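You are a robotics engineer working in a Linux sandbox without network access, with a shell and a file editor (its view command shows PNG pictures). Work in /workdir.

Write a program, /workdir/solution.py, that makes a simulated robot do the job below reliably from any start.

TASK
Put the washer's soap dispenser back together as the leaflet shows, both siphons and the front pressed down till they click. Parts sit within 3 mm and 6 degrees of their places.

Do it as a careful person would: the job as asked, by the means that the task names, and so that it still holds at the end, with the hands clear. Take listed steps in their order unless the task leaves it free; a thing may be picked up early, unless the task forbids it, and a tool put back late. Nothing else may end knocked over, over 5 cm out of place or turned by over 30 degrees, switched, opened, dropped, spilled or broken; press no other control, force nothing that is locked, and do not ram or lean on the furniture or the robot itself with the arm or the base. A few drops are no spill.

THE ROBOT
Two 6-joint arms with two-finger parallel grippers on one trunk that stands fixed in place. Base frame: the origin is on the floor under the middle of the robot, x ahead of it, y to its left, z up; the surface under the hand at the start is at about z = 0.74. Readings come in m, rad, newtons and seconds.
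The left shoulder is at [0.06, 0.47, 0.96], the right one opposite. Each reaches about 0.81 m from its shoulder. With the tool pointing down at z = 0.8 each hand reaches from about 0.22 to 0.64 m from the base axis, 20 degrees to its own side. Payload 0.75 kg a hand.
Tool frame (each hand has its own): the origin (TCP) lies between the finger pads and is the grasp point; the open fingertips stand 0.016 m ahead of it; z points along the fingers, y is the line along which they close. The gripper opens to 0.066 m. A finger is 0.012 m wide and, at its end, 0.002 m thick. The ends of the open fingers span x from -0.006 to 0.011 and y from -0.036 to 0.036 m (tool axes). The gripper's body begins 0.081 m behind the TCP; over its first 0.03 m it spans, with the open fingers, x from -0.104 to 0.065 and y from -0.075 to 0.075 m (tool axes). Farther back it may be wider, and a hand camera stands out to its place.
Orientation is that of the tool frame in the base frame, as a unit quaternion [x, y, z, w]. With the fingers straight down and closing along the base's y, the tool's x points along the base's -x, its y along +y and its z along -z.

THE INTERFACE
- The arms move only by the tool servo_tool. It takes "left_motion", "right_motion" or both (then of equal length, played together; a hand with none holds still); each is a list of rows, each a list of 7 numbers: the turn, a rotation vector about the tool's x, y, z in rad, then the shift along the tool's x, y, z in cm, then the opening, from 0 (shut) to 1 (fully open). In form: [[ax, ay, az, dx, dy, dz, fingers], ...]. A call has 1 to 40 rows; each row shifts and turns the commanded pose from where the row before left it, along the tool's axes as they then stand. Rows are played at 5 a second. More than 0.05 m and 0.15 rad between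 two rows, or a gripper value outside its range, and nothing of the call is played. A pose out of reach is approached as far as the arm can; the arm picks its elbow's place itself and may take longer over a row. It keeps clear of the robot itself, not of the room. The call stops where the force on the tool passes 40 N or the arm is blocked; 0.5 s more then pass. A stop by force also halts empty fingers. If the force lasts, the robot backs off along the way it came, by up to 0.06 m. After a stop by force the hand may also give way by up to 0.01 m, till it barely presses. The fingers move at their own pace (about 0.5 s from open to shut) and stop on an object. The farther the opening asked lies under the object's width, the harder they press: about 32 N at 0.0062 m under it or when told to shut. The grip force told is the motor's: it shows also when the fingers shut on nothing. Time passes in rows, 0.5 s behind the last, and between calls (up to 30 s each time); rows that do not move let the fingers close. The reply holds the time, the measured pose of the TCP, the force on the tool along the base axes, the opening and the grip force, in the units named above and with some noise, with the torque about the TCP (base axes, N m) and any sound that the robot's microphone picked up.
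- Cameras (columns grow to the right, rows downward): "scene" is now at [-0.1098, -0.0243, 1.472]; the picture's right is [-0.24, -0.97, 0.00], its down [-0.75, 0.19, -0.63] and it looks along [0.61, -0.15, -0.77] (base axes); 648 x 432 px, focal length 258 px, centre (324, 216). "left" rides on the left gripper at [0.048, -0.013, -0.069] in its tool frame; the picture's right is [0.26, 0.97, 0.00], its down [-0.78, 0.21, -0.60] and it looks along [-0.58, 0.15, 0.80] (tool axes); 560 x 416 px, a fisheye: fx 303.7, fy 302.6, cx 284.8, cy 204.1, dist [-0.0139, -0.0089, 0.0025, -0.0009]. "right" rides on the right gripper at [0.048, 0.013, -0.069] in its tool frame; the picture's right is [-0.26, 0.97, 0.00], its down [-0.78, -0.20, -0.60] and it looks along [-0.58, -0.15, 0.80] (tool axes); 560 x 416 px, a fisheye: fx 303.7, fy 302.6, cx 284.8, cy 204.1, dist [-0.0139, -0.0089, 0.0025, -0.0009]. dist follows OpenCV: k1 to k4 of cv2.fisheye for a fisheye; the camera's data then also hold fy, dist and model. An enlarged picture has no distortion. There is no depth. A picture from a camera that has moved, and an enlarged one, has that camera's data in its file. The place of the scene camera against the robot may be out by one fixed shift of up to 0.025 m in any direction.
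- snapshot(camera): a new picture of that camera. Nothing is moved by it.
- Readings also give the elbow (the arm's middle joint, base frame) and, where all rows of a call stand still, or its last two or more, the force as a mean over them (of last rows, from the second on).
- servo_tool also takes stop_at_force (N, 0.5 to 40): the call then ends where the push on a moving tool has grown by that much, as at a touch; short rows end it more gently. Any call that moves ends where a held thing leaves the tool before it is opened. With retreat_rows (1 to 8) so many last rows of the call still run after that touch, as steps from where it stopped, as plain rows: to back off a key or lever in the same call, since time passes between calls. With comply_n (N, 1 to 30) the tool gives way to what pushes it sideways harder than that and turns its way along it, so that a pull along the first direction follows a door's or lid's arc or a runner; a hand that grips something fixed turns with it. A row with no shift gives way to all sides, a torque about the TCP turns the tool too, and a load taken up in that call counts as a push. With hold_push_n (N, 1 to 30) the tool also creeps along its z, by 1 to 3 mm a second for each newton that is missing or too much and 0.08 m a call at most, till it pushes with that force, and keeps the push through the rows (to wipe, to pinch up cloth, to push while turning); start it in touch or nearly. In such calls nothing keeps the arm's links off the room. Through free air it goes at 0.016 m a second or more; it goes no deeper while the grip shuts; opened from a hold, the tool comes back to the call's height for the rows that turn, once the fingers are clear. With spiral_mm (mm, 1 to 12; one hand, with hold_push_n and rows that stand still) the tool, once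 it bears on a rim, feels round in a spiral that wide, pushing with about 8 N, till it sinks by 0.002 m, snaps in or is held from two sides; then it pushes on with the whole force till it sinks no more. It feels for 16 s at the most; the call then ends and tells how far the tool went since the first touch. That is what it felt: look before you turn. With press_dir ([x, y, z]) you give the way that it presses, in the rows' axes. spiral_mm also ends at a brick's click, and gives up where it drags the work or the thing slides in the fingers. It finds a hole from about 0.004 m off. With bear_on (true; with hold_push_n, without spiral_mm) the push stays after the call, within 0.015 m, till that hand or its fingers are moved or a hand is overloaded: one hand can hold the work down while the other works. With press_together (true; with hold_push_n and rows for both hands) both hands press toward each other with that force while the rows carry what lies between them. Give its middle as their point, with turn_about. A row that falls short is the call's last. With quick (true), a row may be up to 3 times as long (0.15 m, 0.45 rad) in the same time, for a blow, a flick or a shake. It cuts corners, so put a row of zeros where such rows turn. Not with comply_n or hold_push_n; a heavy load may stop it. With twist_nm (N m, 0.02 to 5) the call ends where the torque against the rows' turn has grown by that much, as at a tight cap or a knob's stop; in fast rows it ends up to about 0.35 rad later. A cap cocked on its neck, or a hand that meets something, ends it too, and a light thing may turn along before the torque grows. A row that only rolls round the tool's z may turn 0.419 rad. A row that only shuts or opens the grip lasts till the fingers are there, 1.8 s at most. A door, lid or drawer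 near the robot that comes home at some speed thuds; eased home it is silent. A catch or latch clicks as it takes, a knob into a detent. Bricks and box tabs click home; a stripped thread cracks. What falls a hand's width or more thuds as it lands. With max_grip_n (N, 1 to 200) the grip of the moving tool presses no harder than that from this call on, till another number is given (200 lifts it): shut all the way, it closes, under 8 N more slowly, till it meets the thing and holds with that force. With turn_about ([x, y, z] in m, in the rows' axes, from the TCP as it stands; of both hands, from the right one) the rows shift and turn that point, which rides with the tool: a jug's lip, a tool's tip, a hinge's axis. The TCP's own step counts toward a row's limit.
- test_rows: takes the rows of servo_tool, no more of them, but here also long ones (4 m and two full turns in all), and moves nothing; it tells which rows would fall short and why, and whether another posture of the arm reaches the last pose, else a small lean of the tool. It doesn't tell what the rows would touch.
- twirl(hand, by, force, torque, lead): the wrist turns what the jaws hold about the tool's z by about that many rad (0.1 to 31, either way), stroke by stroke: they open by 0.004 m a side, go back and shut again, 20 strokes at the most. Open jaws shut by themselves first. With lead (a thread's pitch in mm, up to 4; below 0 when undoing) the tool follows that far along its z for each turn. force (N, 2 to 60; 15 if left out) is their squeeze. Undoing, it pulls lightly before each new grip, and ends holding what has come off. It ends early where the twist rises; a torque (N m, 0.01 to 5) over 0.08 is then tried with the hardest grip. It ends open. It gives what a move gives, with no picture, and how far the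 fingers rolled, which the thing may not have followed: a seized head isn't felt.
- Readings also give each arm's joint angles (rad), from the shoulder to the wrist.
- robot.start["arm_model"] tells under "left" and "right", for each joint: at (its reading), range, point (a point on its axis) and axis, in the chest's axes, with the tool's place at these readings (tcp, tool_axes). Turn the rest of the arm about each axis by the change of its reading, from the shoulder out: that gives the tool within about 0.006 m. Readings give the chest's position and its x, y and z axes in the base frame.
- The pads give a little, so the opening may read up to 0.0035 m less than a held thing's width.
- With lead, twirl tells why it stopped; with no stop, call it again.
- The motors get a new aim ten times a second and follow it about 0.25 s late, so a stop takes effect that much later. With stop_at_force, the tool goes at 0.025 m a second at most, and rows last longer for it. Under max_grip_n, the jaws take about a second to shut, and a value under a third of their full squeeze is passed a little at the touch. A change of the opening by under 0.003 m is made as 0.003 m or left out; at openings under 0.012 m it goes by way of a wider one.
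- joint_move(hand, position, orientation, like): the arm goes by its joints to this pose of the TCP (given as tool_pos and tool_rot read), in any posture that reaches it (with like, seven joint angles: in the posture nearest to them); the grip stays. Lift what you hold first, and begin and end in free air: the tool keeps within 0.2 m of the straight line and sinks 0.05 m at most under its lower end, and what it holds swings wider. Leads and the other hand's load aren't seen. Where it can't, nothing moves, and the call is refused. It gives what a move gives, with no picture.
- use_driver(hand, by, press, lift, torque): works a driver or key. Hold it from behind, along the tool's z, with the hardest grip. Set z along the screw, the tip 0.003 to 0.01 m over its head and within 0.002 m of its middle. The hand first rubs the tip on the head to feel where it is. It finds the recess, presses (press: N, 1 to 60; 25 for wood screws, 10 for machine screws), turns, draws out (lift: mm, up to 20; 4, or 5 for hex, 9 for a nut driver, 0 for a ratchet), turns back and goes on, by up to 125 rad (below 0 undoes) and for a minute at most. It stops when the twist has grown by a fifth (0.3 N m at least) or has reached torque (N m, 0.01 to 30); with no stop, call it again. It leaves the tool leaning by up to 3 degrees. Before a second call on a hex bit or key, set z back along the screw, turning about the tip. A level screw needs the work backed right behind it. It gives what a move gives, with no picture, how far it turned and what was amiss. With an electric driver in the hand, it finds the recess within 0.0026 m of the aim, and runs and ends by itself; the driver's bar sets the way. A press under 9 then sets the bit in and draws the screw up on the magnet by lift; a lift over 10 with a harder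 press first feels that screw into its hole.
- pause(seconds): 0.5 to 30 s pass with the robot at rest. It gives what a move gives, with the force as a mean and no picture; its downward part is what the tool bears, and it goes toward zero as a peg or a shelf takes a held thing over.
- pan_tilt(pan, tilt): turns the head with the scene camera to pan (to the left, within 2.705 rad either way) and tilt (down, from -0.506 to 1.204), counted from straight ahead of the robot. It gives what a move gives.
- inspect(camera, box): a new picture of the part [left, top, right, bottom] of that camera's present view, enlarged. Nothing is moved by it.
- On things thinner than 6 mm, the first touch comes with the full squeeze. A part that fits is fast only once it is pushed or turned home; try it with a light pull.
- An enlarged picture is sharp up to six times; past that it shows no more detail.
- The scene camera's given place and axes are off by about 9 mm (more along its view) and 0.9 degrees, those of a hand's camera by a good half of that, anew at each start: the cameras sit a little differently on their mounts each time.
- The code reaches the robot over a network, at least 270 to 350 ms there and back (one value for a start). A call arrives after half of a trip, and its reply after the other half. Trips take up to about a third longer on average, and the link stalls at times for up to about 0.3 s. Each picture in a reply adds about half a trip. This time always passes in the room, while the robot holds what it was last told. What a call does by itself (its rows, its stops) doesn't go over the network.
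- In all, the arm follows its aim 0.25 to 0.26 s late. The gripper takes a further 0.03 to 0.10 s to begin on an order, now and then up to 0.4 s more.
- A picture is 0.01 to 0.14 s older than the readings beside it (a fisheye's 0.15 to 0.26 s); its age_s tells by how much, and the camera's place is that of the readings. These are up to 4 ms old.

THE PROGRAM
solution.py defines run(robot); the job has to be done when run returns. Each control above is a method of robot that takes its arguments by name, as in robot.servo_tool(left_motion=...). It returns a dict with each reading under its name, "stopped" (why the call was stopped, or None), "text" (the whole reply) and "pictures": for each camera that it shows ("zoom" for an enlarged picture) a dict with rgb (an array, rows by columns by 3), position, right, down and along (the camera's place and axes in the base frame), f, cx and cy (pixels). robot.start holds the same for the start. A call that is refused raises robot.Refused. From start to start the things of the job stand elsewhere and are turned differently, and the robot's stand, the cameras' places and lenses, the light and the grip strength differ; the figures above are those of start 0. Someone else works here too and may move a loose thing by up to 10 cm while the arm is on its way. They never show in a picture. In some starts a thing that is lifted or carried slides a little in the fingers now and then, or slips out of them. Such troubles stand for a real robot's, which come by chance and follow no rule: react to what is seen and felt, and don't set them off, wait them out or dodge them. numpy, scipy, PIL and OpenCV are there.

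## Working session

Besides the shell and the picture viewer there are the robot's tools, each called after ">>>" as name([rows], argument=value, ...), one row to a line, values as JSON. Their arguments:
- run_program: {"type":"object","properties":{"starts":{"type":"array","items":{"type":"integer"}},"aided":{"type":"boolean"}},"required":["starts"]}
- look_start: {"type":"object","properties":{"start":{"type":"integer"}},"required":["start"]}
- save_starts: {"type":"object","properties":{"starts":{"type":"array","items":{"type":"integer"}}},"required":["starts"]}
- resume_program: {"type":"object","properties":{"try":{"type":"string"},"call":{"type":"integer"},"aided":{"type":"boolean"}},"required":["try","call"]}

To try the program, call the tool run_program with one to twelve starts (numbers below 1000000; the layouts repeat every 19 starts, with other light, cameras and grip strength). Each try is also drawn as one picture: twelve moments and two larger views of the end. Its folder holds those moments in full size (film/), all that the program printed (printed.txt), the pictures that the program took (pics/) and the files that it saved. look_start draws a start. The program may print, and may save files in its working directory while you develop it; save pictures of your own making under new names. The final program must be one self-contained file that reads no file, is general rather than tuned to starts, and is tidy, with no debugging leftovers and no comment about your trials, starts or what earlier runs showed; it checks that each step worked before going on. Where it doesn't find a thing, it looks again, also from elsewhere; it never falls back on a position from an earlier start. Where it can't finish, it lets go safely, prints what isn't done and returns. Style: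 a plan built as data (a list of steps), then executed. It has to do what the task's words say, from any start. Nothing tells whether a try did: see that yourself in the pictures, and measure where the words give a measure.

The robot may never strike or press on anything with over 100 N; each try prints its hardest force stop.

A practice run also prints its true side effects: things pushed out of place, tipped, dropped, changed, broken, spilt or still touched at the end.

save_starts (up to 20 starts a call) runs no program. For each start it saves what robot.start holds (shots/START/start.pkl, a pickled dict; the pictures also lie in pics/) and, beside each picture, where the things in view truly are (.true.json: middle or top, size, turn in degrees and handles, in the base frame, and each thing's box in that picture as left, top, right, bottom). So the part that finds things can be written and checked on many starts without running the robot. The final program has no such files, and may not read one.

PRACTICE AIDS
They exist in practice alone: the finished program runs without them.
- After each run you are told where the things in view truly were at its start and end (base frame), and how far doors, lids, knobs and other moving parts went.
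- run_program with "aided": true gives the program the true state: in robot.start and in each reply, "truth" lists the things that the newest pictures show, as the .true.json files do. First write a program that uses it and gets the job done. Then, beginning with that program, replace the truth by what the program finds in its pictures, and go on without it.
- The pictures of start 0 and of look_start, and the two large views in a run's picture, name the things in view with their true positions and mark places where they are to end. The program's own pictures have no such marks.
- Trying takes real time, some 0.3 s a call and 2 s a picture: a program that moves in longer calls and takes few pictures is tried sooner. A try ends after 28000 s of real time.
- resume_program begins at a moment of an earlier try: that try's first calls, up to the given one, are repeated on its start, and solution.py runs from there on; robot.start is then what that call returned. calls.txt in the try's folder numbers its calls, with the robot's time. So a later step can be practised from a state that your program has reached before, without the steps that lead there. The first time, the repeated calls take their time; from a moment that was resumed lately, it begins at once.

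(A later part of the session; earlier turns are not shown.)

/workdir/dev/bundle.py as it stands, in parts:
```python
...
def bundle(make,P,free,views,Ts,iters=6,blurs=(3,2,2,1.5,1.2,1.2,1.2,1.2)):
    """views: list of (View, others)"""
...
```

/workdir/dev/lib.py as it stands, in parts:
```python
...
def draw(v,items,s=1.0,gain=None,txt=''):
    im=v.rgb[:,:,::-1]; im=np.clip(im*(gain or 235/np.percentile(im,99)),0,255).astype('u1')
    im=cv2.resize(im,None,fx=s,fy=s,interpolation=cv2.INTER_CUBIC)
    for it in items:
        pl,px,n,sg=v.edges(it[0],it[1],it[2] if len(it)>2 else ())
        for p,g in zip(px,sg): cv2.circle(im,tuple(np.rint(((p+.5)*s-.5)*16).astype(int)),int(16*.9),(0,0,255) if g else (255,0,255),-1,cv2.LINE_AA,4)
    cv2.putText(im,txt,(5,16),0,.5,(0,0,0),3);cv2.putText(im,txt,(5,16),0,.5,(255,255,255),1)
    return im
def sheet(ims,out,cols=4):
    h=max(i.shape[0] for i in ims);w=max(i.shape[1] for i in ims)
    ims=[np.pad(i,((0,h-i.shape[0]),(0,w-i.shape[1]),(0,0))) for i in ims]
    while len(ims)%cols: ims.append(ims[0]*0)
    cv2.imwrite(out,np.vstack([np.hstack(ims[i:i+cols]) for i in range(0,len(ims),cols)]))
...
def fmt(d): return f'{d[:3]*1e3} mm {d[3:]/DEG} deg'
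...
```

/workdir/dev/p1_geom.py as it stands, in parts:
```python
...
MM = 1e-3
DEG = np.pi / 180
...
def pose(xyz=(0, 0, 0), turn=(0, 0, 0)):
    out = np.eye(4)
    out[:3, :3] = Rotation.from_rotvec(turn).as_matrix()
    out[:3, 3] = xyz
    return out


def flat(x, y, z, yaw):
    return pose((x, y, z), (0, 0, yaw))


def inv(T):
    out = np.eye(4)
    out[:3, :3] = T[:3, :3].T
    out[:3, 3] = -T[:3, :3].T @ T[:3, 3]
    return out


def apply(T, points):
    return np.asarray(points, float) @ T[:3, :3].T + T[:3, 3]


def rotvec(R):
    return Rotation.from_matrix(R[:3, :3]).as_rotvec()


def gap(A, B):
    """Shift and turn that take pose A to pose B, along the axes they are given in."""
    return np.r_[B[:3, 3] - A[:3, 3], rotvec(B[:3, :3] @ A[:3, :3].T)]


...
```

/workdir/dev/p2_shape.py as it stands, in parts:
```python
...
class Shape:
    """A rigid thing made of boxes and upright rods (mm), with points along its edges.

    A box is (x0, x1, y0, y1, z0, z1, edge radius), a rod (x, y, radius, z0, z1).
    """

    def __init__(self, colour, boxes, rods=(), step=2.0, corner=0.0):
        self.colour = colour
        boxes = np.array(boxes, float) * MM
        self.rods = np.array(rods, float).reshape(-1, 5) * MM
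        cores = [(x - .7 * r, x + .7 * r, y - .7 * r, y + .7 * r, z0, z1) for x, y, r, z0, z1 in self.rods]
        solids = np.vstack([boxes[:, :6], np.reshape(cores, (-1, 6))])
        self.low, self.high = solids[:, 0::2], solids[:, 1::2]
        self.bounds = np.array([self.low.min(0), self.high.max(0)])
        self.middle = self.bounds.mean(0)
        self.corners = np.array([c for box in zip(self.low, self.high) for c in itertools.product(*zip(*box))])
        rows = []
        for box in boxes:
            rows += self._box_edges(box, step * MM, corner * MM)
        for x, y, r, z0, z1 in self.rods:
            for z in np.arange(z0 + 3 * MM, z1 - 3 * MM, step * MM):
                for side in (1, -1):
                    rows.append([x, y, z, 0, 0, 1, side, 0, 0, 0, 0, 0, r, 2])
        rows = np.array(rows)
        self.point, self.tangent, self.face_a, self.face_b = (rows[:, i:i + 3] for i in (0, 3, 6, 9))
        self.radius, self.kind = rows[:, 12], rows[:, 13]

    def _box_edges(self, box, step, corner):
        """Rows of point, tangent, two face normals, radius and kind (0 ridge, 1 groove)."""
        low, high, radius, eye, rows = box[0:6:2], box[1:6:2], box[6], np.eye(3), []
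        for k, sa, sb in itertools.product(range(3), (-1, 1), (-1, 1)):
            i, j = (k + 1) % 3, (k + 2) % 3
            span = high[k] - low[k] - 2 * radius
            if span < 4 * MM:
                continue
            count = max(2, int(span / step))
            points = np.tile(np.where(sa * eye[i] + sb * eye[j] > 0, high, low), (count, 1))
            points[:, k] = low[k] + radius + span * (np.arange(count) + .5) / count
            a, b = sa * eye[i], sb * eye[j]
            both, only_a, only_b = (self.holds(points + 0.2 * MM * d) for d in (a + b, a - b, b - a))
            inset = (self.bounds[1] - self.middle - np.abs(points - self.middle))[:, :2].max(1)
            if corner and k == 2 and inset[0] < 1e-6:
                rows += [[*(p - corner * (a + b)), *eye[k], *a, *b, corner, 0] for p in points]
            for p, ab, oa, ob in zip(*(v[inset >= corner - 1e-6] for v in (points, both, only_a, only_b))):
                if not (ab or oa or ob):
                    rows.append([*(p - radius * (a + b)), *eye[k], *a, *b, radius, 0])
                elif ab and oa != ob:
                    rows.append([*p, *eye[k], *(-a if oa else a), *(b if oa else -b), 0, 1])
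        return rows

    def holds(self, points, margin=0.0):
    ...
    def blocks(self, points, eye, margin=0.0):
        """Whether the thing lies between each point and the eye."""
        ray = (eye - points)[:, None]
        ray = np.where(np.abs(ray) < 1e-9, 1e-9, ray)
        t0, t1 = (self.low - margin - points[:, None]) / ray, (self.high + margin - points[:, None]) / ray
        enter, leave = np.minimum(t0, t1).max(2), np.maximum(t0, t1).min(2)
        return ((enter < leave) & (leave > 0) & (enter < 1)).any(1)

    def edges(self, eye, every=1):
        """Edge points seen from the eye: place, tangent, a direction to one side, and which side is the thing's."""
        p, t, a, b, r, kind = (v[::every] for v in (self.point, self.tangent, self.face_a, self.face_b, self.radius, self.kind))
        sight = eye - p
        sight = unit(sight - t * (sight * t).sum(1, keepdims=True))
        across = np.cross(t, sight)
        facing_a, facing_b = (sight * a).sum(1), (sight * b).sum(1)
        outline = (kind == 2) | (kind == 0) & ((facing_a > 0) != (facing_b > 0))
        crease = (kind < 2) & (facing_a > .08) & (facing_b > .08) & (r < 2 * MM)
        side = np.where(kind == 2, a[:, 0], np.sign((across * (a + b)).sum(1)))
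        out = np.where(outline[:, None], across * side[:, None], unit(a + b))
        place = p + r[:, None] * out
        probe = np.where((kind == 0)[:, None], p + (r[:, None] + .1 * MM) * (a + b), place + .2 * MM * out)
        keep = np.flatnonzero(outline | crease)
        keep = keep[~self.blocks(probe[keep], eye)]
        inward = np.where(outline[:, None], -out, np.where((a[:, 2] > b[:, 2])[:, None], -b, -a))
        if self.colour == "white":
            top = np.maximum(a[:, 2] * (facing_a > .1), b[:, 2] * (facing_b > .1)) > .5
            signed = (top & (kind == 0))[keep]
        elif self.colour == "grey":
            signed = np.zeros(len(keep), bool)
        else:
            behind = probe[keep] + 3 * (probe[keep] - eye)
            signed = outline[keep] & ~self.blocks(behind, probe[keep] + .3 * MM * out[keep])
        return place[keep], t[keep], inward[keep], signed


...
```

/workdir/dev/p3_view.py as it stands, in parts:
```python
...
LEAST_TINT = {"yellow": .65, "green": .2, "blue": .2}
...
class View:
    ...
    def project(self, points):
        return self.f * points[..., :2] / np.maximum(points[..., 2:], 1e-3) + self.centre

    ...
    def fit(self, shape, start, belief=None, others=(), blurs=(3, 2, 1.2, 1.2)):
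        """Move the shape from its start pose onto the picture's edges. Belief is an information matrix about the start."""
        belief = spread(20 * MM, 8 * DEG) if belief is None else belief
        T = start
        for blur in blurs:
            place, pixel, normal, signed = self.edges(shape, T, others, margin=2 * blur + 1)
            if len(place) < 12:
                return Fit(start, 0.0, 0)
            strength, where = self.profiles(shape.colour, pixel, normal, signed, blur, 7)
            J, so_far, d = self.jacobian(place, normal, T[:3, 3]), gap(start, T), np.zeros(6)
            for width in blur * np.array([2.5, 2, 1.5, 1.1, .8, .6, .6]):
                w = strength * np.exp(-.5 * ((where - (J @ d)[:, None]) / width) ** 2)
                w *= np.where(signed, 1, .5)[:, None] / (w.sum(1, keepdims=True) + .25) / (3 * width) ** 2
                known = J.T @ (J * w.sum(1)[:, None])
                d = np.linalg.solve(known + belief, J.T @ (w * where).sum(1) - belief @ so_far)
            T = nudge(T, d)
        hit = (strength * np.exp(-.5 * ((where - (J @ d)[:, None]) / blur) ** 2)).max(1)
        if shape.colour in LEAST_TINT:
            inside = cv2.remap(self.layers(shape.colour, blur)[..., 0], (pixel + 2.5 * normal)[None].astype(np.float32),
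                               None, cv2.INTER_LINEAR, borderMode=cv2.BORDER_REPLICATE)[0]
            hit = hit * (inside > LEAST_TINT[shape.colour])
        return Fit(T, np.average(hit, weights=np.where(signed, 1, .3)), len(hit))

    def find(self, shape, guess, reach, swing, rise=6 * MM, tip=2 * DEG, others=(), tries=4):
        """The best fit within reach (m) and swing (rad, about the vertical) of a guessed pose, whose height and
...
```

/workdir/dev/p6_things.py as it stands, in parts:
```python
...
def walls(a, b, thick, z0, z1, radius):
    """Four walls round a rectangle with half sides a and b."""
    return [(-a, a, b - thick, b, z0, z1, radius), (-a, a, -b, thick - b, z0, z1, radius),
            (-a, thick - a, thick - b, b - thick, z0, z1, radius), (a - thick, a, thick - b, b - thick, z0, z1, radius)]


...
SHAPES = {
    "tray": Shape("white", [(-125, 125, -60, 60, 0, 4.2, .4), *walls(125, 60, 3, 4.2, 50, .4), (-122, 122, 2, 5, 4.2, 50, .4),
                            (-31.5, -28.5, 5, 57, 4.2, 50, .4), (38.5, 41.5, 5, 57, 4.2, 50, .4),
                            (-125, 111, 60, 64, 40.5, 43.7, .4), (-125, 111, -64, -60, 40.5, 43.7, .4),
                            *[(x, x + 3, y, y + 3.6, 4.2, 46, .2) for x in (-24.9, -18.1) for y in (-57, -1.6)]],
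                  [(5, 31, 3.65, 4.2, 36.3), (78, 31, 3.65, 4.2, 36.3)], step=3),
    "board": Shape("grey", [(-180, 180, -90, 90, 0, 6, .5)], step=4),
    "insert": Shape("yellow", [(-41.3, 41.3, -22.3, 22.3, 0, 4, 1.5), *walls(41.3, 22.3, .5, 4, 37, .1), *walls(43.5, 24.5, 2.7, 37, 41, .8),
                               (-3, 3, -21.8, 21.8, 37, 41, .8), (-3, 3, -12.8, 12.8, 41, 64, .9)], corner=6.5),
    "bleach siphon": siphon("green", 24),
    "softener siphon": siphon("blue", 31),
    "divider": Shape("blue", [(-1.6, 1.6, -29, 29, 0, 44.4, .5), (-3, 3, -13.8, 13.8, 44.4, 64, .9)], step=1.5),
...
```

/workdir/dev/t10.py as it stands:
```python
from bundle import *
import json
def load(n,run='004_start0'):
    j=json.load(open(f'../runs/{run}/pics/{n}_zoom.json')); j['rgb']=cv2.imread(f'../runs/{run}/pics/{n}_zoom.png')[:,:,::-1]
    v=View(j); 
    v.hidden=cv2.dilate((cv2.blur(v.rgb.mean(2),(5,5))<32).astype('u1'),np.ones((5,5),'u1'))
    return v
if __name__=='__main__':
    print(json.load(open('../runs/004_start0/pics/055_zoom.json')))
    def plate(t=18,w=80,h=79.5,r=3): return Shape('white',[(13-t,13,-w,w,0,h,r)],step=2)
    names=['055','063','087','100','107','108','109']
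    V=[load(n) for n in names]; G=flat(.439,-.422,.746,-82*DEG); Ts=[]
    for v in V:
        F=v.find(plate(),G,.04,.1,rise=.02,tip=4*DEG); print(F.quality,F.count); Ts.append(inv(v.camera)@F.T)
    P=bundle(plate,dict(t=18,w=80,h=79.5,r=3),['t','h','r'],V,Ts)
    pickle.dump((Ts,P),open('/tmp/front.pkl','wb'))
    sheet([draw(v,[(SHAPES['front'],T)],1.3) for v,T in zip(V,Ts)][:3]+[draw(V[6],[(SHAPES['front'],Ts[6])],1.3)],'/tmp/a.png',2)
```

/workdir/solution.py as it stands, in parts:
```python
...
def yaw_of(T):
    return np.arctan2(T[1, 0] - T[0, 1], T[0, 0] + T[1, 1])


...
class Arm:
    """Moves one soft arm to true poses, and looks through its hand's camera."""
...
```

View /tmp/a.png

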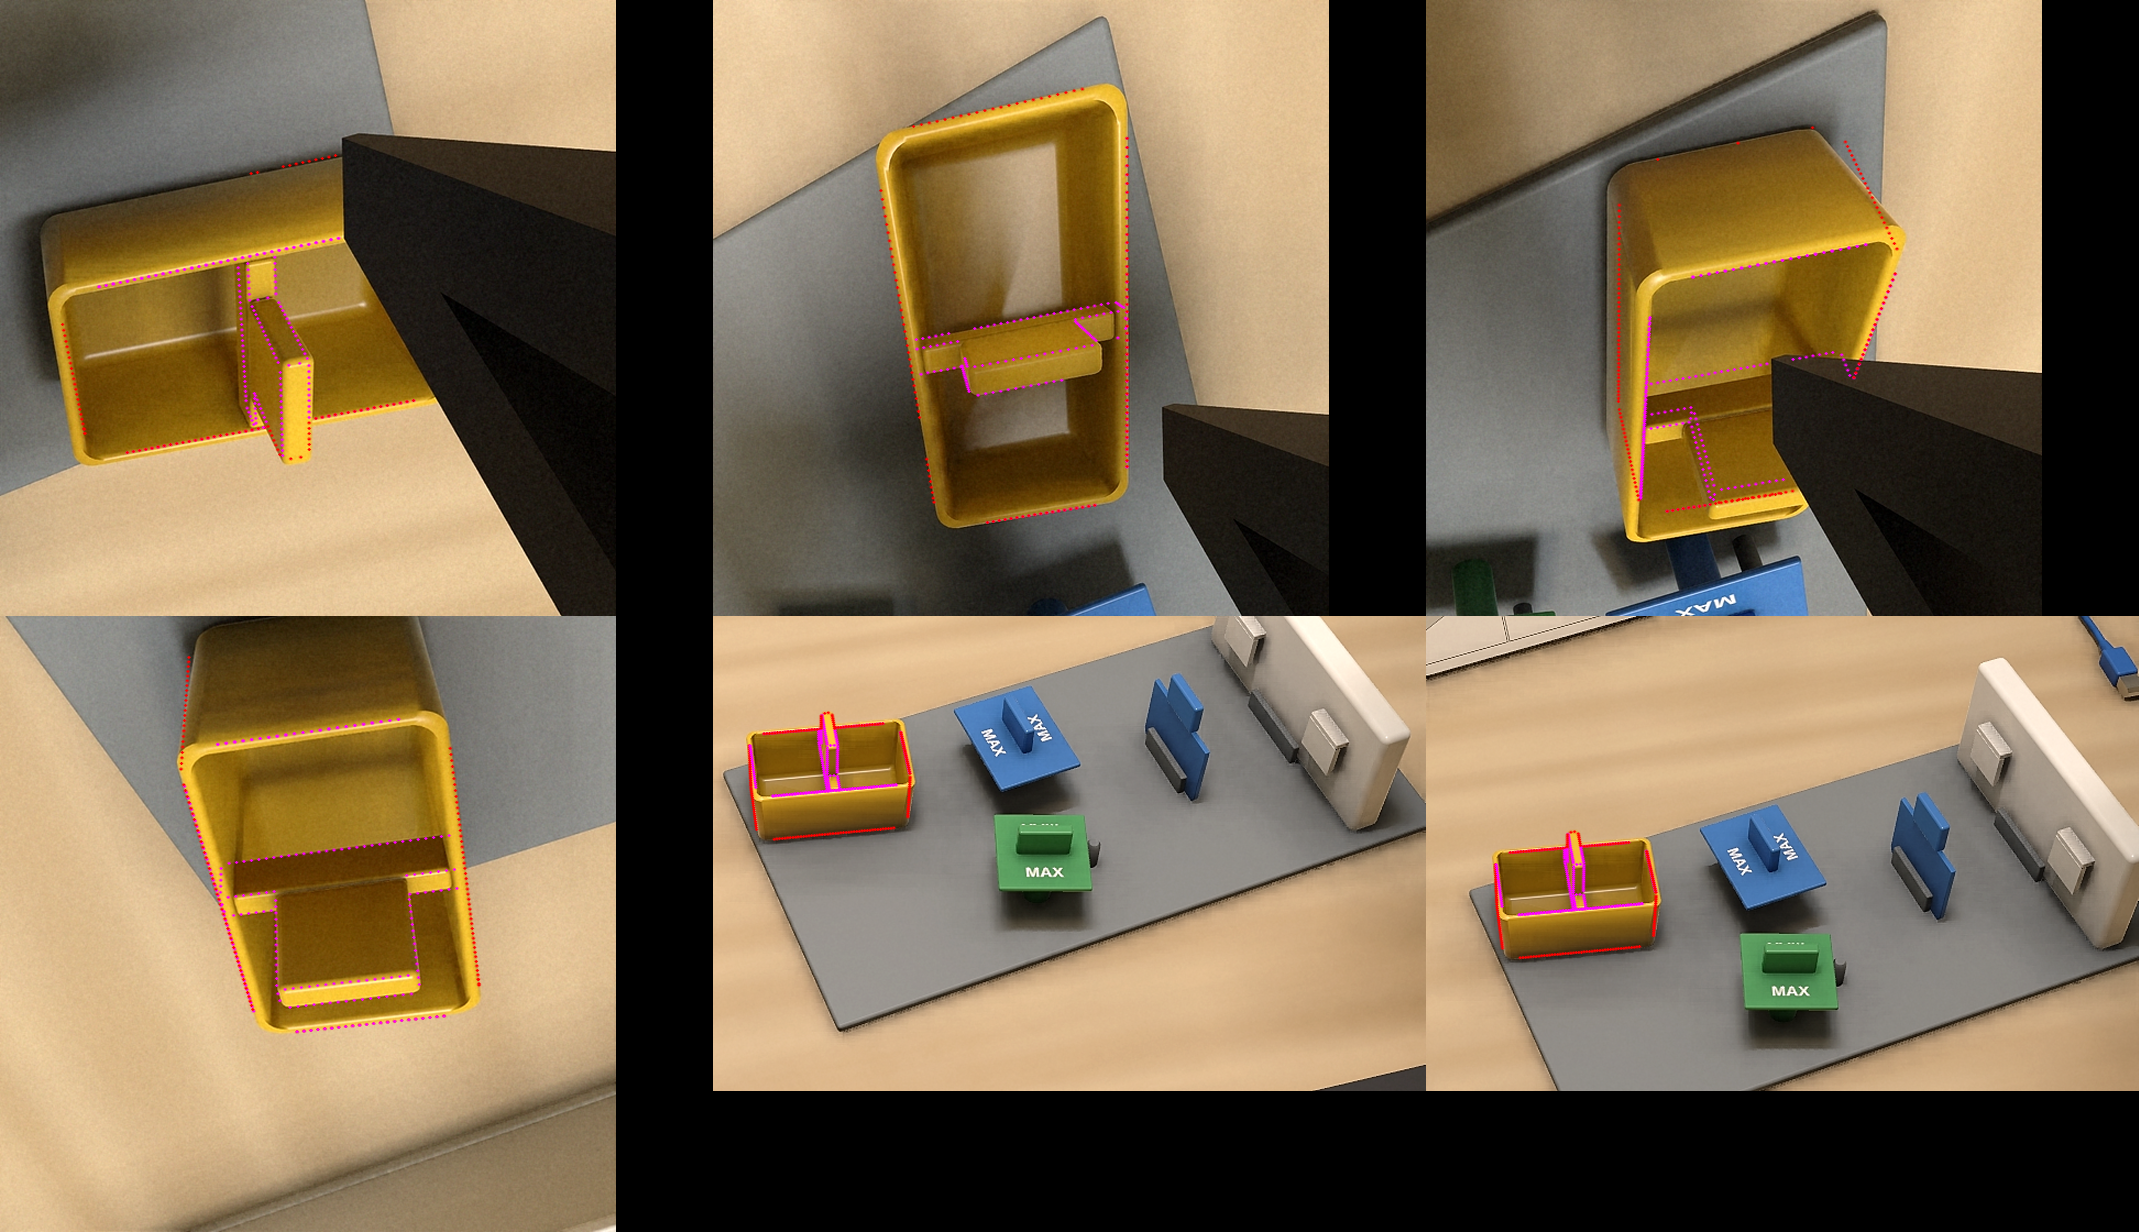

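```bash
cd /workdir/dev; python3 - <<'E'
s=open('p2_shape.py').read()
old=s[s.index("            inset = "):s.index("        return rows\n")]
new='''            inset = (self.bounds[1] - self.middle - np.abs(points - self.middle))[:, :2].max(1)
            for p, ab, oa, ob in zip(*(v[inset > corner - 1e-6] for v in (points, both, only_a, only_b))):
                if not (ab or oa or ob):
                    rows.append([*(p - radius * (a + b)), *eye[k], *a, *b, radius, 0])
                elif ab and oa != ob:
                    rows.append([*p, *eye[k], *(-a if oa else a), *(b if oa else -b), 0, 1])
'''
s=s.replace(old,new)
s=s.replace("        for box in boxes:\n","        for box in boxes[boxes[:, 6] > 0]:\n")
s=s.replace("A box is (x0, x1, y0, y1, z0, z1, edge radius), a rod (x, y, radius, z0, z1).","A box is (x0, x1, y0, y1, z0, z1, edge radius, or 0 where it shows no edges), a rod (x, y, radius, z0, z1).")
open('p2_shape.py','w').write(s)
E
cat > t12.py <<'E'
from t10 import *
names=['044','068','076','092','106','107']
def ins(a=43.5,b=24.5,t=2.7,a0=41.3,b0=22.3,h=41,zb=32,c=5.5,tw=12.8,tt=3,H=64,r=.9,hb=41):
    return Shape('yellow',[(-a0,a0,-b0,b0,0,4,1.5),*walls(a0,b0,2,4,32,0),*walls(a,b,t,32,38,0),*walls(a,b,t,38,h,r),(-3,3,t-b,b-t,zb,hb,.8),(-tt,tt,-tw,tw,hb,H,.9)],corner=c,step=1.5)
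P=dict(a=43.5,b=24.5,t=2.7,a0=41.3,b0=22.3,h=41,zb=31,c=6.5,tw=12.8,tt=3,H=64,r=.9,hb=41)
V=[load(n) for n in names]; G=flat(.448,-.154,.746,-97*DEG); Ts=[]; S=ins(**P)
for v in V:
    v.hidden=cv2.dilate(cv2.morphologyEx(v.hidden,cv2.MORPH_OPEN,np.ones((41,41),'u1')),np.ones((5,5),'u1'))
    F=v.find(S,G,.04,.1,rise=.02,tip=4*DEG,tries=10); print(F.quality,F.count,fmt(gap(G,F.T))); Ts.append(inv(v.camera)@F.T)
P=bundle(ins,P,['b','t','a0','b0','h','zb','tw','hb'],V,Ts,iters=8); S=ins(**P)
for v,T in zip(V,Ts): F=v.fit(S,T); print(F.quality,F.count,fmt(gap(G,v.camera@F.T)))
sheet([draw(V[i],[(S,Ts[i])],1.1) for i in range(4)],'/tmp/a.png',2)
E
python3 t12.py
```

```text
0.6032798424695648 342 [-1.14 -5.64 -0.31] mm [-3.19  0.13  3.11] deg
0.8623708234660025 327 [ 4.41 -7.02  2.64] mm [-2.88 -0.1   2.7 ] deg
0.4811177318049198 371 [ 13.8  -15.93   3.05] mm [-2.13 -1.09  3.1 ] deg
0.8516754288165563 348 [ -9.68 -10.52  -4.34] mm [-2.59  0.46  3.07] deg
0.6494534606694825 430 [ 21.34   8.94 -27.53] mm [ 0.63 -1.83  0.37] deg
0.6511905470673711 430 [ 21.58   8.89 -27.81] mm [ 0.66 -1.87  0.38] deg
q 0.715 b=24.43(0.06) t=0.37(0.05) a0=43.65(0.25) b0=20.80(0.22) h=40.06(0.14) zb=31.21(0.20) tw=12.86(0.08) hb=40.50(0.18)
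0.5421751513854414 372 [-3.07 -5.31 -0.68] mm [-2.59  3.03  3.28] deg
0.7676131873391563 340 [ 4.68 -7.11  3.5 ] mm [-3.15 -0.48  2.77] deg
0.4894687658912378 360 [ 12.35 -16.77   3.67] mm [-0.42  0.9   2.54] deg
0.7984369088441841 361 [-10.07 -13.41  -2.49] mm [-4.34  0.86  2.9 ] deg
0.7956308615220149 389 [ 30.88   4.05 -43.54] mm [-0.79  1.39 -0.95] deg
0.803978367891682 389 [ 30.98   4.17 -43.59] mm [-0.61  1.3  -0.83] deg
```

View /tmp/a.png

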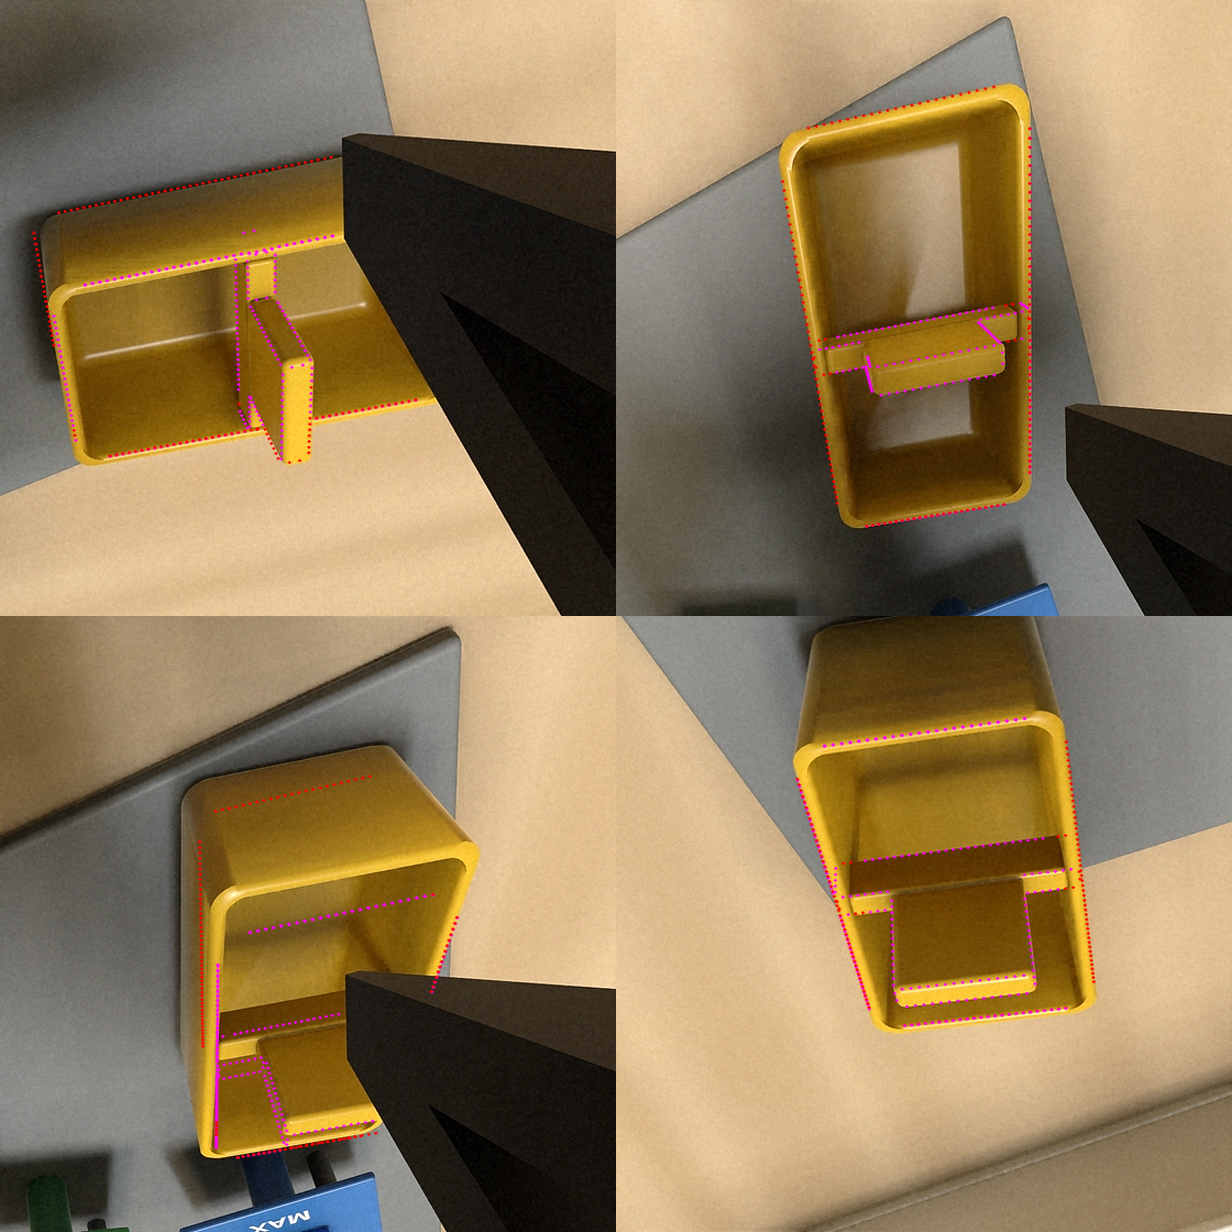

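```bash
cd /workdir/dev; cat > t12.py <<'E'
from t10 import *
names=['044','068','076','092','106','107']
def ins(a=43.5,b=24.5,t=2.7,a0=41.3,b0=22.3,h=41,zb=32,c=5.5,tw=12.8,tt=3,H=64,r=.9,hb=41):
    return Shape('yellow',[(-a0,a0,-b0,b0,0,4,1.5),*walls(a0,b0,2,4,32,0),*walls(a,b,t,32,38,0),*walls(a,b,t,38,h,r),(-3,3,t-b,b-t,zb,hb,.8),(-tt,tt,-tw,tw,hb,H,.9)],corner=c,step=1.5)
P=dict(a=43.5,b=24.5,t=2.7,a0=41.3,b0=22.3,h=41,zb=31,c=6.5,tw=12.8,tt=3,H=64,r=.9,hb=41)
V=[load(n) for n in names]; G=flat(.448,-.154,.746,-97*DEG); Ts=[]; S=ins(**P)
for v in V:
    v.hidden=cv2.dilate(cv2.morphologyEx(v.hidden,cv2.MORPH_OPEN,np.ones((41,41),'u1')),np.ones((5,5),'u1'))
    F=v.find(S,G,.04,.1,rise=.02,tip=4*DEG,tries=10); Ts.append(inv(v.camera)@F.T)
v=V[2]
px=np.array([[268,1135-784],[617,1072-784],[254,1480-784],[362,1445-784],[228,997-784],[497,946-784]])/1.4
best=None
for sx in(1,-1):
  for sy in (1,-1):
    X=np.array([[43.5,24.5,41],[43.5,-24.5,41],[-43.5,24.5,41],[-3,12.8,64],[41.3,22.3,0],[41.3,-22.3,0]])*[sx,sy,1]*1e-3
    K=np.array([[v.f,0,v.centre[0]],[0,v.f,v.centre[1]],[0,0,1]]); T0=inv(v.camera)@G
    ok,r,t=cv2.solvePnP(X,px,K,None,rotvec(T0).copy(),T0[:3,3].copy(),True); T=pose(t.ravel(),r.ravel())
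    e=np.abs(v.project(apply(T,X))-px).mean(); 
    if best is None or e<best[0]-.01: best=e,T
    print(sx,sy,e,fmt(gap(G,v.camera@T)))
Ts[2]=best[1]
F=v.fit(S,Ts[2]); print(F.quality,F.count,fmt(gap(G,v.camera@F.T)));Ts[2]=F.T
P=bundle(ins,P,['b','a0','b0','h','zb','tw','hb'],V,Ts,iters=5,blurs=(2,1.5,1.2,1.2,1.2)); S=ins(**P)
for v,T in zip(V,Ts): F=v.fit(S,T); print(F.quality,F.count,fmt(gap(G,v.camera@F.T)))
sheet([draw(V[i],[(S,Ts[i])],1.1) for i in (0,2)],'/tmp/a.png',2)
E
python3 t12.py
```

```text
1 1 105.84303700023736 [  835.79 -2673.22 -2615.19] mm [ 10.13  -1.34 172.31] deg
1 -1 18.11977719307902 [-1.77 30.39 43.08] mm [91.59 -8.6  40.29] deg
-1 1 18.119777627636907 [-1.77 30.39 43.08] mm [  9.97 106.14 -96.93] deg
-1 -1 1.0542591766736866 [10.1  -6.03  8.29] mm [-4.37  0.08  1.39] deg
0.40587632995761813 377 [ 9.02 -3.86  9.23] mm [-3.45  0.86  0.88] deg
q 0.723 b=24.56(0.05) a0=41.62(0.20) b0=22.61(0.21) h=39.69(0.14) zb=29.87(0.20) tw=12.67(0.08) hb=39.83(0.19)
0.5857921131227126 343 [-1.74 -4.99  1.44] mm [-2.17  0.51  3.77] deg
0.8545104116883823 325 [ 4.06 -7.25  3.68] mm [-3.31  0.52  2.61] deg
0.4380500419016764 379 [ 9.06 -2.58 11.33] mm [-3.17  0.03  1.47] deg
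0.8716017233842803 353 [-9.46 -9.81 -3.66] mm [-2.39  0.27  3.1 ] deg
0.7968392427657139 442 [ 40.1    6.29 -52.94] mm [2.17 0.21 1.24] deg
0.7865209631014114 442 [ 40.85   6.3  -53.82] mm [2.41 0.13 1.5 ] deg
```

View /tmp/a.png

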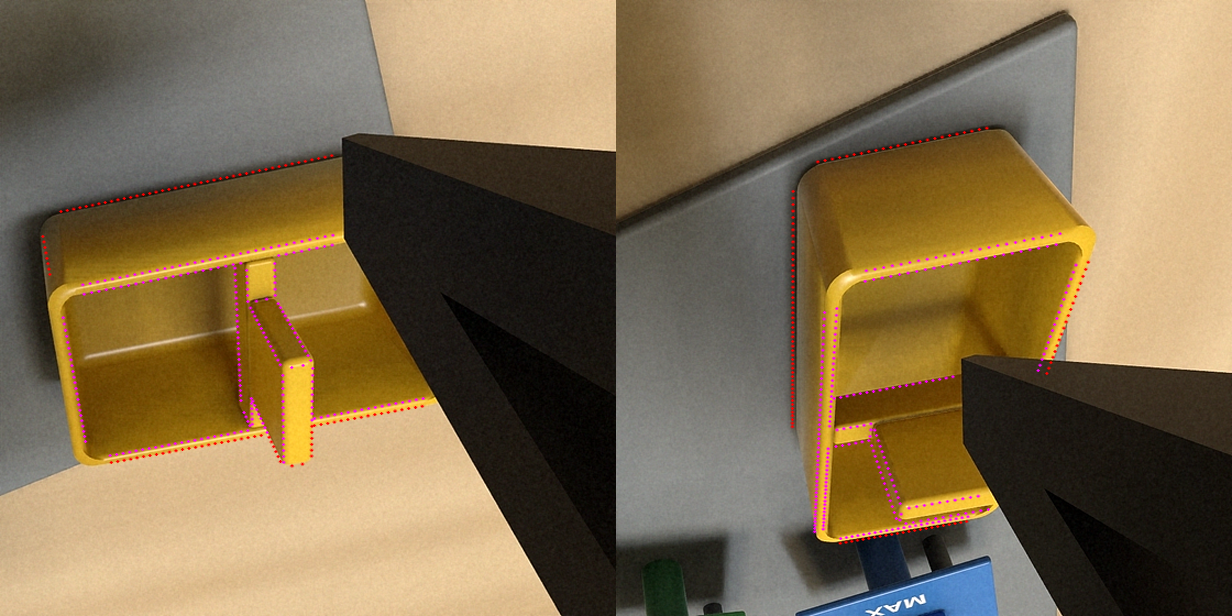

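```bash
cd /workdir/dev; python3 - <<'E'
s=open('p2_shape.py').read()
s=s.replace("signed = outline[keep] & ~self.blocks(","signed = (outline & (p[:, 2] > 5 * MM))[keep] & ~self.blocks(")
open('p2_shape.py','w').write(s)
s=open('p3_view.py').read()
s=s.replace("hit = hit * (inside > LEAST_TINT[shape.colour])","hit = hit * (np.where(signed, inside, np.median(inside)) > LEAST_TINT[shape.colour])")
open('p3_view.py','w').write(s)
s=open('p6_things.py').read()
i=s.index('    "insert"');j=s.index('    "bleach siphon"')
s=s[:i]+'''    "insert": Shape("yellow", [(-41.5, 41.5, -22.5, 22.5, 0, 4, 1.5), *walls(41.5, 22.5, 2, 4, 32, 0), *walls(43.5, 24.5, 2.7, 32, 37, 0),
                               *walls(43.5, 24.5, 2.7, 37, 40, .9), (-3, 3, -21.8, 21.8, 30, 40, .8), (-3, 3, -12.8, 12.8, 40, 64, .9)],
                    step=1.5, corner=6.5),
'''+s[j:]
open('p6_things.py','w').write(s)
E
cat > t12.py <<'E'
from t10 import *
for n,G,names in (('insert',flat(.448,-.154,.746,-97*DEG),['044','068','076','092']),('bleach siphon',flat(.364,-.247,.746,76*DEG),['045','069','077','084','093']),('softener siphon',flat(.442,-.257,.746,-172*DEG),['046','060','070','078','085','094']),('divider',flat(.429,-.348,.746,-82*DEG),['054','055','061','063','071','099'])):
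  for k in names:
    v=load(k);S=SHAPES[n]
    v.hidden=cv2.dilate(cv2.morphologyEx(v.hidden,cv2.MORPH_OPEN,np.ones((41,41),'u1')),np.ones((5,5),'u1'))
    F=v.find(S,G,.04,.1,rise=.012,tip=4*DEG); print(n,k,'%.2f'%F.quality,F.count,fmt(gap(G,F.T)))
E
python3 t12.py;  python3 t9.py | grep -E "insert|divider"
```

```text
insert 044 0.86 341 [-0.56 -5.15  0.13] mm [-2.56 -0.17  3.57] deg
insert 068 0.87 324 [ 4.56 -7.2   3.46] mm [-3.24 -0.3   2.68] deg
insert 076 0.64 357 [ 13.8  -18.44   3.04] mm [-0.83 -0.83  3.27] deg
insert 092 0.87 348 [ -9.69 -10.46  -3.35] mm [-2.57  0.5   3.08] deg
bleach siphon 045 0.78 276 [  3.06 -10.81   5.54] mm [-2.95  0.37  3.24] deg
bleach siphon 069 0.81 204 [  8.92 -12.18   8.28] mm [-2.99  0.05  3.  ] deg
bleach siphon 077 0.82 188 [12.42 -7.46 14.51] mm [-3.48 -0.25  2.01] deg
bleach siphon 084 0.72 230 [-3.69 -5.19 -3.42] mm [-2.44 -1.18  3.41] deg
bleach siphon 093 0.76 202 [ -6.27 -14.55   0.51] mm [-1.12  1.81  3.6 ] deg
softener siphon 046 0.78 243 [ 5.85 -7.94  5.24] mm [-3.6  -0.81  3.38] deg
softener siphon 060 0.87 208 [-1.97 -6.11  1.44] mm [-3.31  0.42  3.59] deg
softener siphon 070 0.85 204 [ 9.83 -8.42  8.75] mm [-2.8   0.07  3.34] deg
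softener siphon 078 0.77 243 [13.11 -5.24 15.58] mm [-3.66  0.04  1.93] deg
softener siphon 085 0.84 247 [-3.8  -2.08 -1.46] mm [-2.83 -0.43  3.73] deg
softener siphon 094 0.78 303 [ -3.86 -11.83   1.19] mm [-2.15 -0.05  3.49] deg
divider 054 0.80 126 [ 2.87 -2.76 -6.62] mm [-2.49 -1.74  2.96] deg
divider 055 0.80 126 [ 2.14 -2.77 -5.86] mm [-2.38 -1.71  3.04] deg
divider 061 0.68 219 [ 3.97 -7.74  6.61] mm [-4.78 -0.37  2.88] deg
divider 063 0.77 219 [ 3.76 -7.7   4.23] mm [-3.36  0.56  3.07] deg
divider 071 0.79 223 [ 14.59 -10.96  12.53] mm [-2.65  0.07  2.93] deg
divider 099 0.60 218 [-15.69  -1.23  -2.14] mm [ 1.09  1.39 -1.18] deg
0 insert           q0.69 n 459 [10. 12. -2.] 1.0 0.8s
0 divider          q0.70 n 242 [10. 12. -1.] -2.2 0.3s
2 insert           q0.77 n 353 [-2.  1. -2.] 0.2 0.8s
2 divider          q0.74 n 233 [-2.  2. -0.] -1.2 0.3s
6 insert           q0.71 n 455 [-4.  4.  2.] 1.5 0.9s
6 divider          q0.66 n 245 [-5.  3. -1.] -2.7 0.3s
7 insert           q0.66 n 461 [-13.  -6.  -4.] 0.8 0.8s
7 divider          q0.70 n 243 [-12.  -7.  -1.] -1.9 0.3s
10 insert           q0.73 n 438 [-7. -8. -0.] 2.8 0.8s
10 divider          q0.72 n 243 [  4. -14.  -1.] -0.8 0.3s
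14 insert           q0.69 n 438 [ 24. -12.  -3.] 0.5 0.9s
14 divider          q0.72 n 244 [ 23. -14.  -1.] -2.5 0.3s
```

```bash
cd /workdir/dev; cat > t13.py <<'E'
from lib import *
import json
class R: pass
N={'tray':'soap dispenser','board':'draining board','insert':'prewash insert','bleach siphon':'bleach siphon','softener siphon':'softener siphon','divider':'soap divider','front':'dispenser front'}
def truth(s):
    tr={t['name']:t for t in json.load(open(f'../shots/{s}/pics/000_scene.true.json'))['things']}
    return {n:flat(*tr[N[n]]['centre'][:2],tr[N[n]]['foot_top_z'][0],tr[N[n]]['yaw']*DEG) for n in N if N[n] in tr}
if __name__=='__main__':
    r=R(); r.start=pickle.load(open('../shots/0/start.pkl','rb'))
    for h in('left','right'):
        a=Arm(r,h); print(a.chain.limits.T,a.q)
    print(r.start['text'] if 'text' in r.start else r.start.keys())
    for s in range(19):
        W=truth(s); print(s,' '.join('%s(%.3f %.3f %4.0f)'%(n[:3],*T[:2,3],yaw_of(T)/DEG) for n,T in W.items()))
E
python3 t13.py; cat ../solution.py | tail -30; cat /tmp/body.py | head -5
```

```text
[[-3.05 -1.82  0.03 -3.05 -1.83 -3.05]
 [ 3.05  1.22  3.11  3.05  2.2   3.05]] [1.05 0.28 1.23 0.   1.66 1.05]
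[[-3.05 -1.82  0.03 -3.05 -1.83 -3.05]
 [ 3.05  1.22  3.11  3.05  2.2   3.05]] [0.44 0.19 1.59 0.   1.38 0.44]
time: 0.0
left_tool_pos: [0.2745, 0.0922, 1.0525]
left_tool_rot: [0.001, 1.0, 0.01, -0.005]
left_contact_force: [0.1, -0.1, 0.1]
left_torque: [0.03, -0.02, 0.01]
left_width: 0.0659
left_grasp_force: 0.1
left_joint angles: [1.054, 0.278, 0.0, 1.225, 0.002, 1.66, 1.051]
left_elbow: [0.129, 0.3488, 1.2322]
right_tool_pos: [0.4258, -0.297, 0.9818]
right_tool_rot: [-0.002, 1.0, -0.004, -0.01]
right_contact_force: [-0.1, 0.1, -0.8]
right_torque: [-0.01, 0.02, -0.01]
right_width: 0.0659
right_grasp_force: 0.1
right_joint angles: [0.442, 0.19, 0.0, 1.588, 0.0, 1.384, 0.436]
right_elbow: [0.1638, -0.4209, 1.243]
chest position: [-0.0001, 0.0, 0.96]
chest axes: [[1.0, 0.0, 0.0], [0.0, 1.0, 0.0], [0.0, 0.0, 1.0]]
head pan, tilt: [-0.244, 0.885]
0 tra(0.447 0.073 -164) boa(0.421 -0.291  -82) ins(0.448 -0.154  -97) ble(0.364 -0.247   76) sof(0.442 -0.257 -172) div(0.429 -0.348  -82) fro(0.439 -0.422  -82)
1 tra(0.395 0.146    0) boa(0.359 -0.256  -93) ins(0.420 -0.095  134) ble(0.331 -0.256  141) sof(0.404 -0.243  -93) div(0.356 -0.314  -93) fro(0.353 -0.388  -93)
2 tra(0.378 0.171 -103) boa(0.376 -0.271 -100) ins(0.314 -0.148 -109) ble(0.335 -0.249 -100) sof(0.422 -0.263 -100) div(0.366 -0.328 -100) fro(0.353 -0.401 -100)
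3 tra(0.393 0.175  146) boa(0.419 -0.240  -95) ins(0.370 -0.101  151) ble(0.393 -0.239 -100) sof(0.464 -0.229  -95) div(0.414 -0.297  -95) fro(0.406 -0.371  -95)
4 tra(0.412 0.120   -8) boa(0.410 -0.284  -87) ins(0.351 -0.148  -33) ble(0.365 -0.271  -87) sof(0.437 -0.256 -106) div(0.412 -0.342  -87) fro(0.416 -0.416  -87)
5 tra(0.484 0.178  -30) boa(0.436 -0.225  -99) ins(0.469 -0.083   30) ble(0.395 -0.203  -99) sof(0.482 -0.218  -99) div(0.426 -0.282  -99) fro(0.414 -0.356  -99)
6 tra(0.428 0.089 -145) boa(0.438 -0.341  -89) ins(0.477 -0.149  -79) ble(0.394 -0.327  -89) sof(0.482 -0.326  -89) div(0.439 -0.399  -89) fro(0.440 -0.474  -89)
7 tra(0.457 0.192 -145) boa(0.434 -0.231  -91) ins(0.375 -0.098 -117) ble(0.390 -0.215  -91) sof(0.478 -0.217  -91) div(0.432 -0.289  -91) fro(0.431 -0.364  -91)
8 tra(0.420 0.114  -75) boa(0.391 -0.284  -89) ins(0.428 -0.090  -73) ble(0.327 -0.252   62) sof(0.417 -0.230  156) div(0.392 -0.342  -89) fro(0.393 -0.416  -89)
9 tra(0.419 0.119  -95) boa(0.371 -0.268  -89) ins(0.400 -0.127  159) ble(0.327 -0.254  -89) sof(0.399 -0.243  117) div(0.372 -0.326  -89) fro(0.374 -0.401  -89)
10 tra(0.413 0.225  -17) boa(0.426 -0.242  -90) ins(0.457 -0.043   98) ble(0.368 -0.210 -141) sof(0.470 -0.227  -90) div(0.426 -0.300  -90) fro(0.426 -0.375  -90)
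11 tra(0.360 0.191  114) boa(0.345 -0.240  -90) ins(0.327 -0.134 -166) ble(0.301 -0.225  -90) sof(0.389 -0.225  -90) div(0.345 -0.298  -90) fro(0.345 -0.372  -90)
12 tra(0.395 0.151 -103) boa(0.345 -0.240  -90) ins(0.342 -0.036   10) ble(0.301 -0.225  -90) sof(0.389 -0.225  -90) div(0.345 -0.298  -90) fro(0.345 -0.372  -90)
13 tra(0.441 0.120 -104) boa(0.422 -0.218  -92) ins(0.368 -0.113  161) ble(0.379 -0.202  -92) sof(0.467 -0.205  -92) div(0.421 -0.276  -92) fro(0.418 -0.351  -92)
14 tra(0.407 0.130  -46) boa(0.345 -0.240  -90) ins(0.398 -0.075   90) ble(0.318 -0.237  -73) sof(0.389 -0.225  -90) div(0.345 -0.298  -90) fro(0.345 -0.372  -90)
15 tra(0.364 0.156  102) boa(0.345 -0.240  -90) ins(0.345 -0.118  -90) ble(0.315 -0.229  150) sof(0.389 -0.225  -90) div(0.345 -0.298  -90) fro(0.345 -0.372  -90)
16 tra(0.387 0.125  109) boa(0.341 -0.332  -91) ins(0.343 -0.138 -174) ble(0.291 -0.298 -109) sof(0.385 -0.318  -91) div(0.340 -0.390  -91) fro(0.338 -0.464  -91)
17 tra(0.390 0.171 -125) boa(0.345 -0.240  -90) ins(0.376 -0.131   17) ble(0.301 -0.225  -90) sof(0.389 -0.225  -90) div(0.345 -0.298  -90) fro(0.345 -0.372  -90)
18 tra(0.421 0.132   42) boa(0.415 -0.273  -88) ins(0.374 -0.158   -2) ble(0.392 -0.251  -76) sof(0.458 -0.256  -88) div(0.417 -0.331  -88) fro(0.420 -0.405  -88)
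        fingers = Fingers(self.width)
        tips = np.vstack([fingers.ring(side, z, 22 * MM) for side in (1, -1) for z in (16 * MM, 0)])
        view = View(enlarge(self.robot, self.side, self.eye, tips, .62)["pictures"]["zoom"])
        guesses = [inv(self.eye) @ pose((0, 0, z)) for z in np.arange(-12, 13, 4) * MM]
        fits = [view.fit(fingers, T, spread(5 * MM, .3 * DEG), blurs=(4, 3, 2, 1.2)) for T in view.search(fingers, guesses, 16 * MM, keep=4)]
        best = max(fits, key=lambda fit: fit.merit)
        if best.quality > .55:
            self.eye = inv(best.T)
        return best.quality > .55

def down(p,yaw,pitch=0): return flat(*p,yaw*DEG)@np.diag([-1.,1,-1,1])@pose(turn=(0,pitch*DEG,0))
np.set_printoptions(precision=1,suppress=True,linewidth=170)
def run(robot):
    L,R=Arm(robot,'left'),Arm(robot,'right')
    L.move(down([.42,.33,1.02],0))
    rng=np.random.default_rng(0); P=np.array([0,0,.05]); log=open('log.txt','w'); n=[0]
    p0=R._play
    def play(p): n[0]+=1; p0(p)
    R._play=play
    def rep(tag,T):
        d=gap(T,R.tool); print(tag,n[0],(apply(R.tool,P)-apply(T,P))*1e3,d[3:]/DEG,''.join('+' if w>0 else '-' for w in R.way),file=log); n[0]=0
    for base in(down([.395,0.075,.89],90,-30),down([.37,.02,.88],0,-15)):
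        R.move(lifted(base,.05))
        for i in range(3):
            T=nudge(base,np.r_[rng.normal(size=3)*.0015,rng.normal(size=3)*.005])
            R.settle(T,.3e-3,P); rep('s',T)
            for dz,st in((-.004,-.004),(-.008,-.004),(-.02,-.012),(0,.02)):
                R.shift([0,0,st]); rep('  dz',lifted(T,dz))
        R.move(T); rep('up',T)
    log.close()

def down(p,yaw,pitch=0): return flat(*p,yaw*DEG)@np.diag([-1.,1,-1,1])@pose(turn=(0,pitch*DEG,0))
np.set_printoptions(precision=1,suppress=True,linewidth=170)
def run(robot):
    L,R=Arm(robot,'left'),Arm(robot,'right')
```

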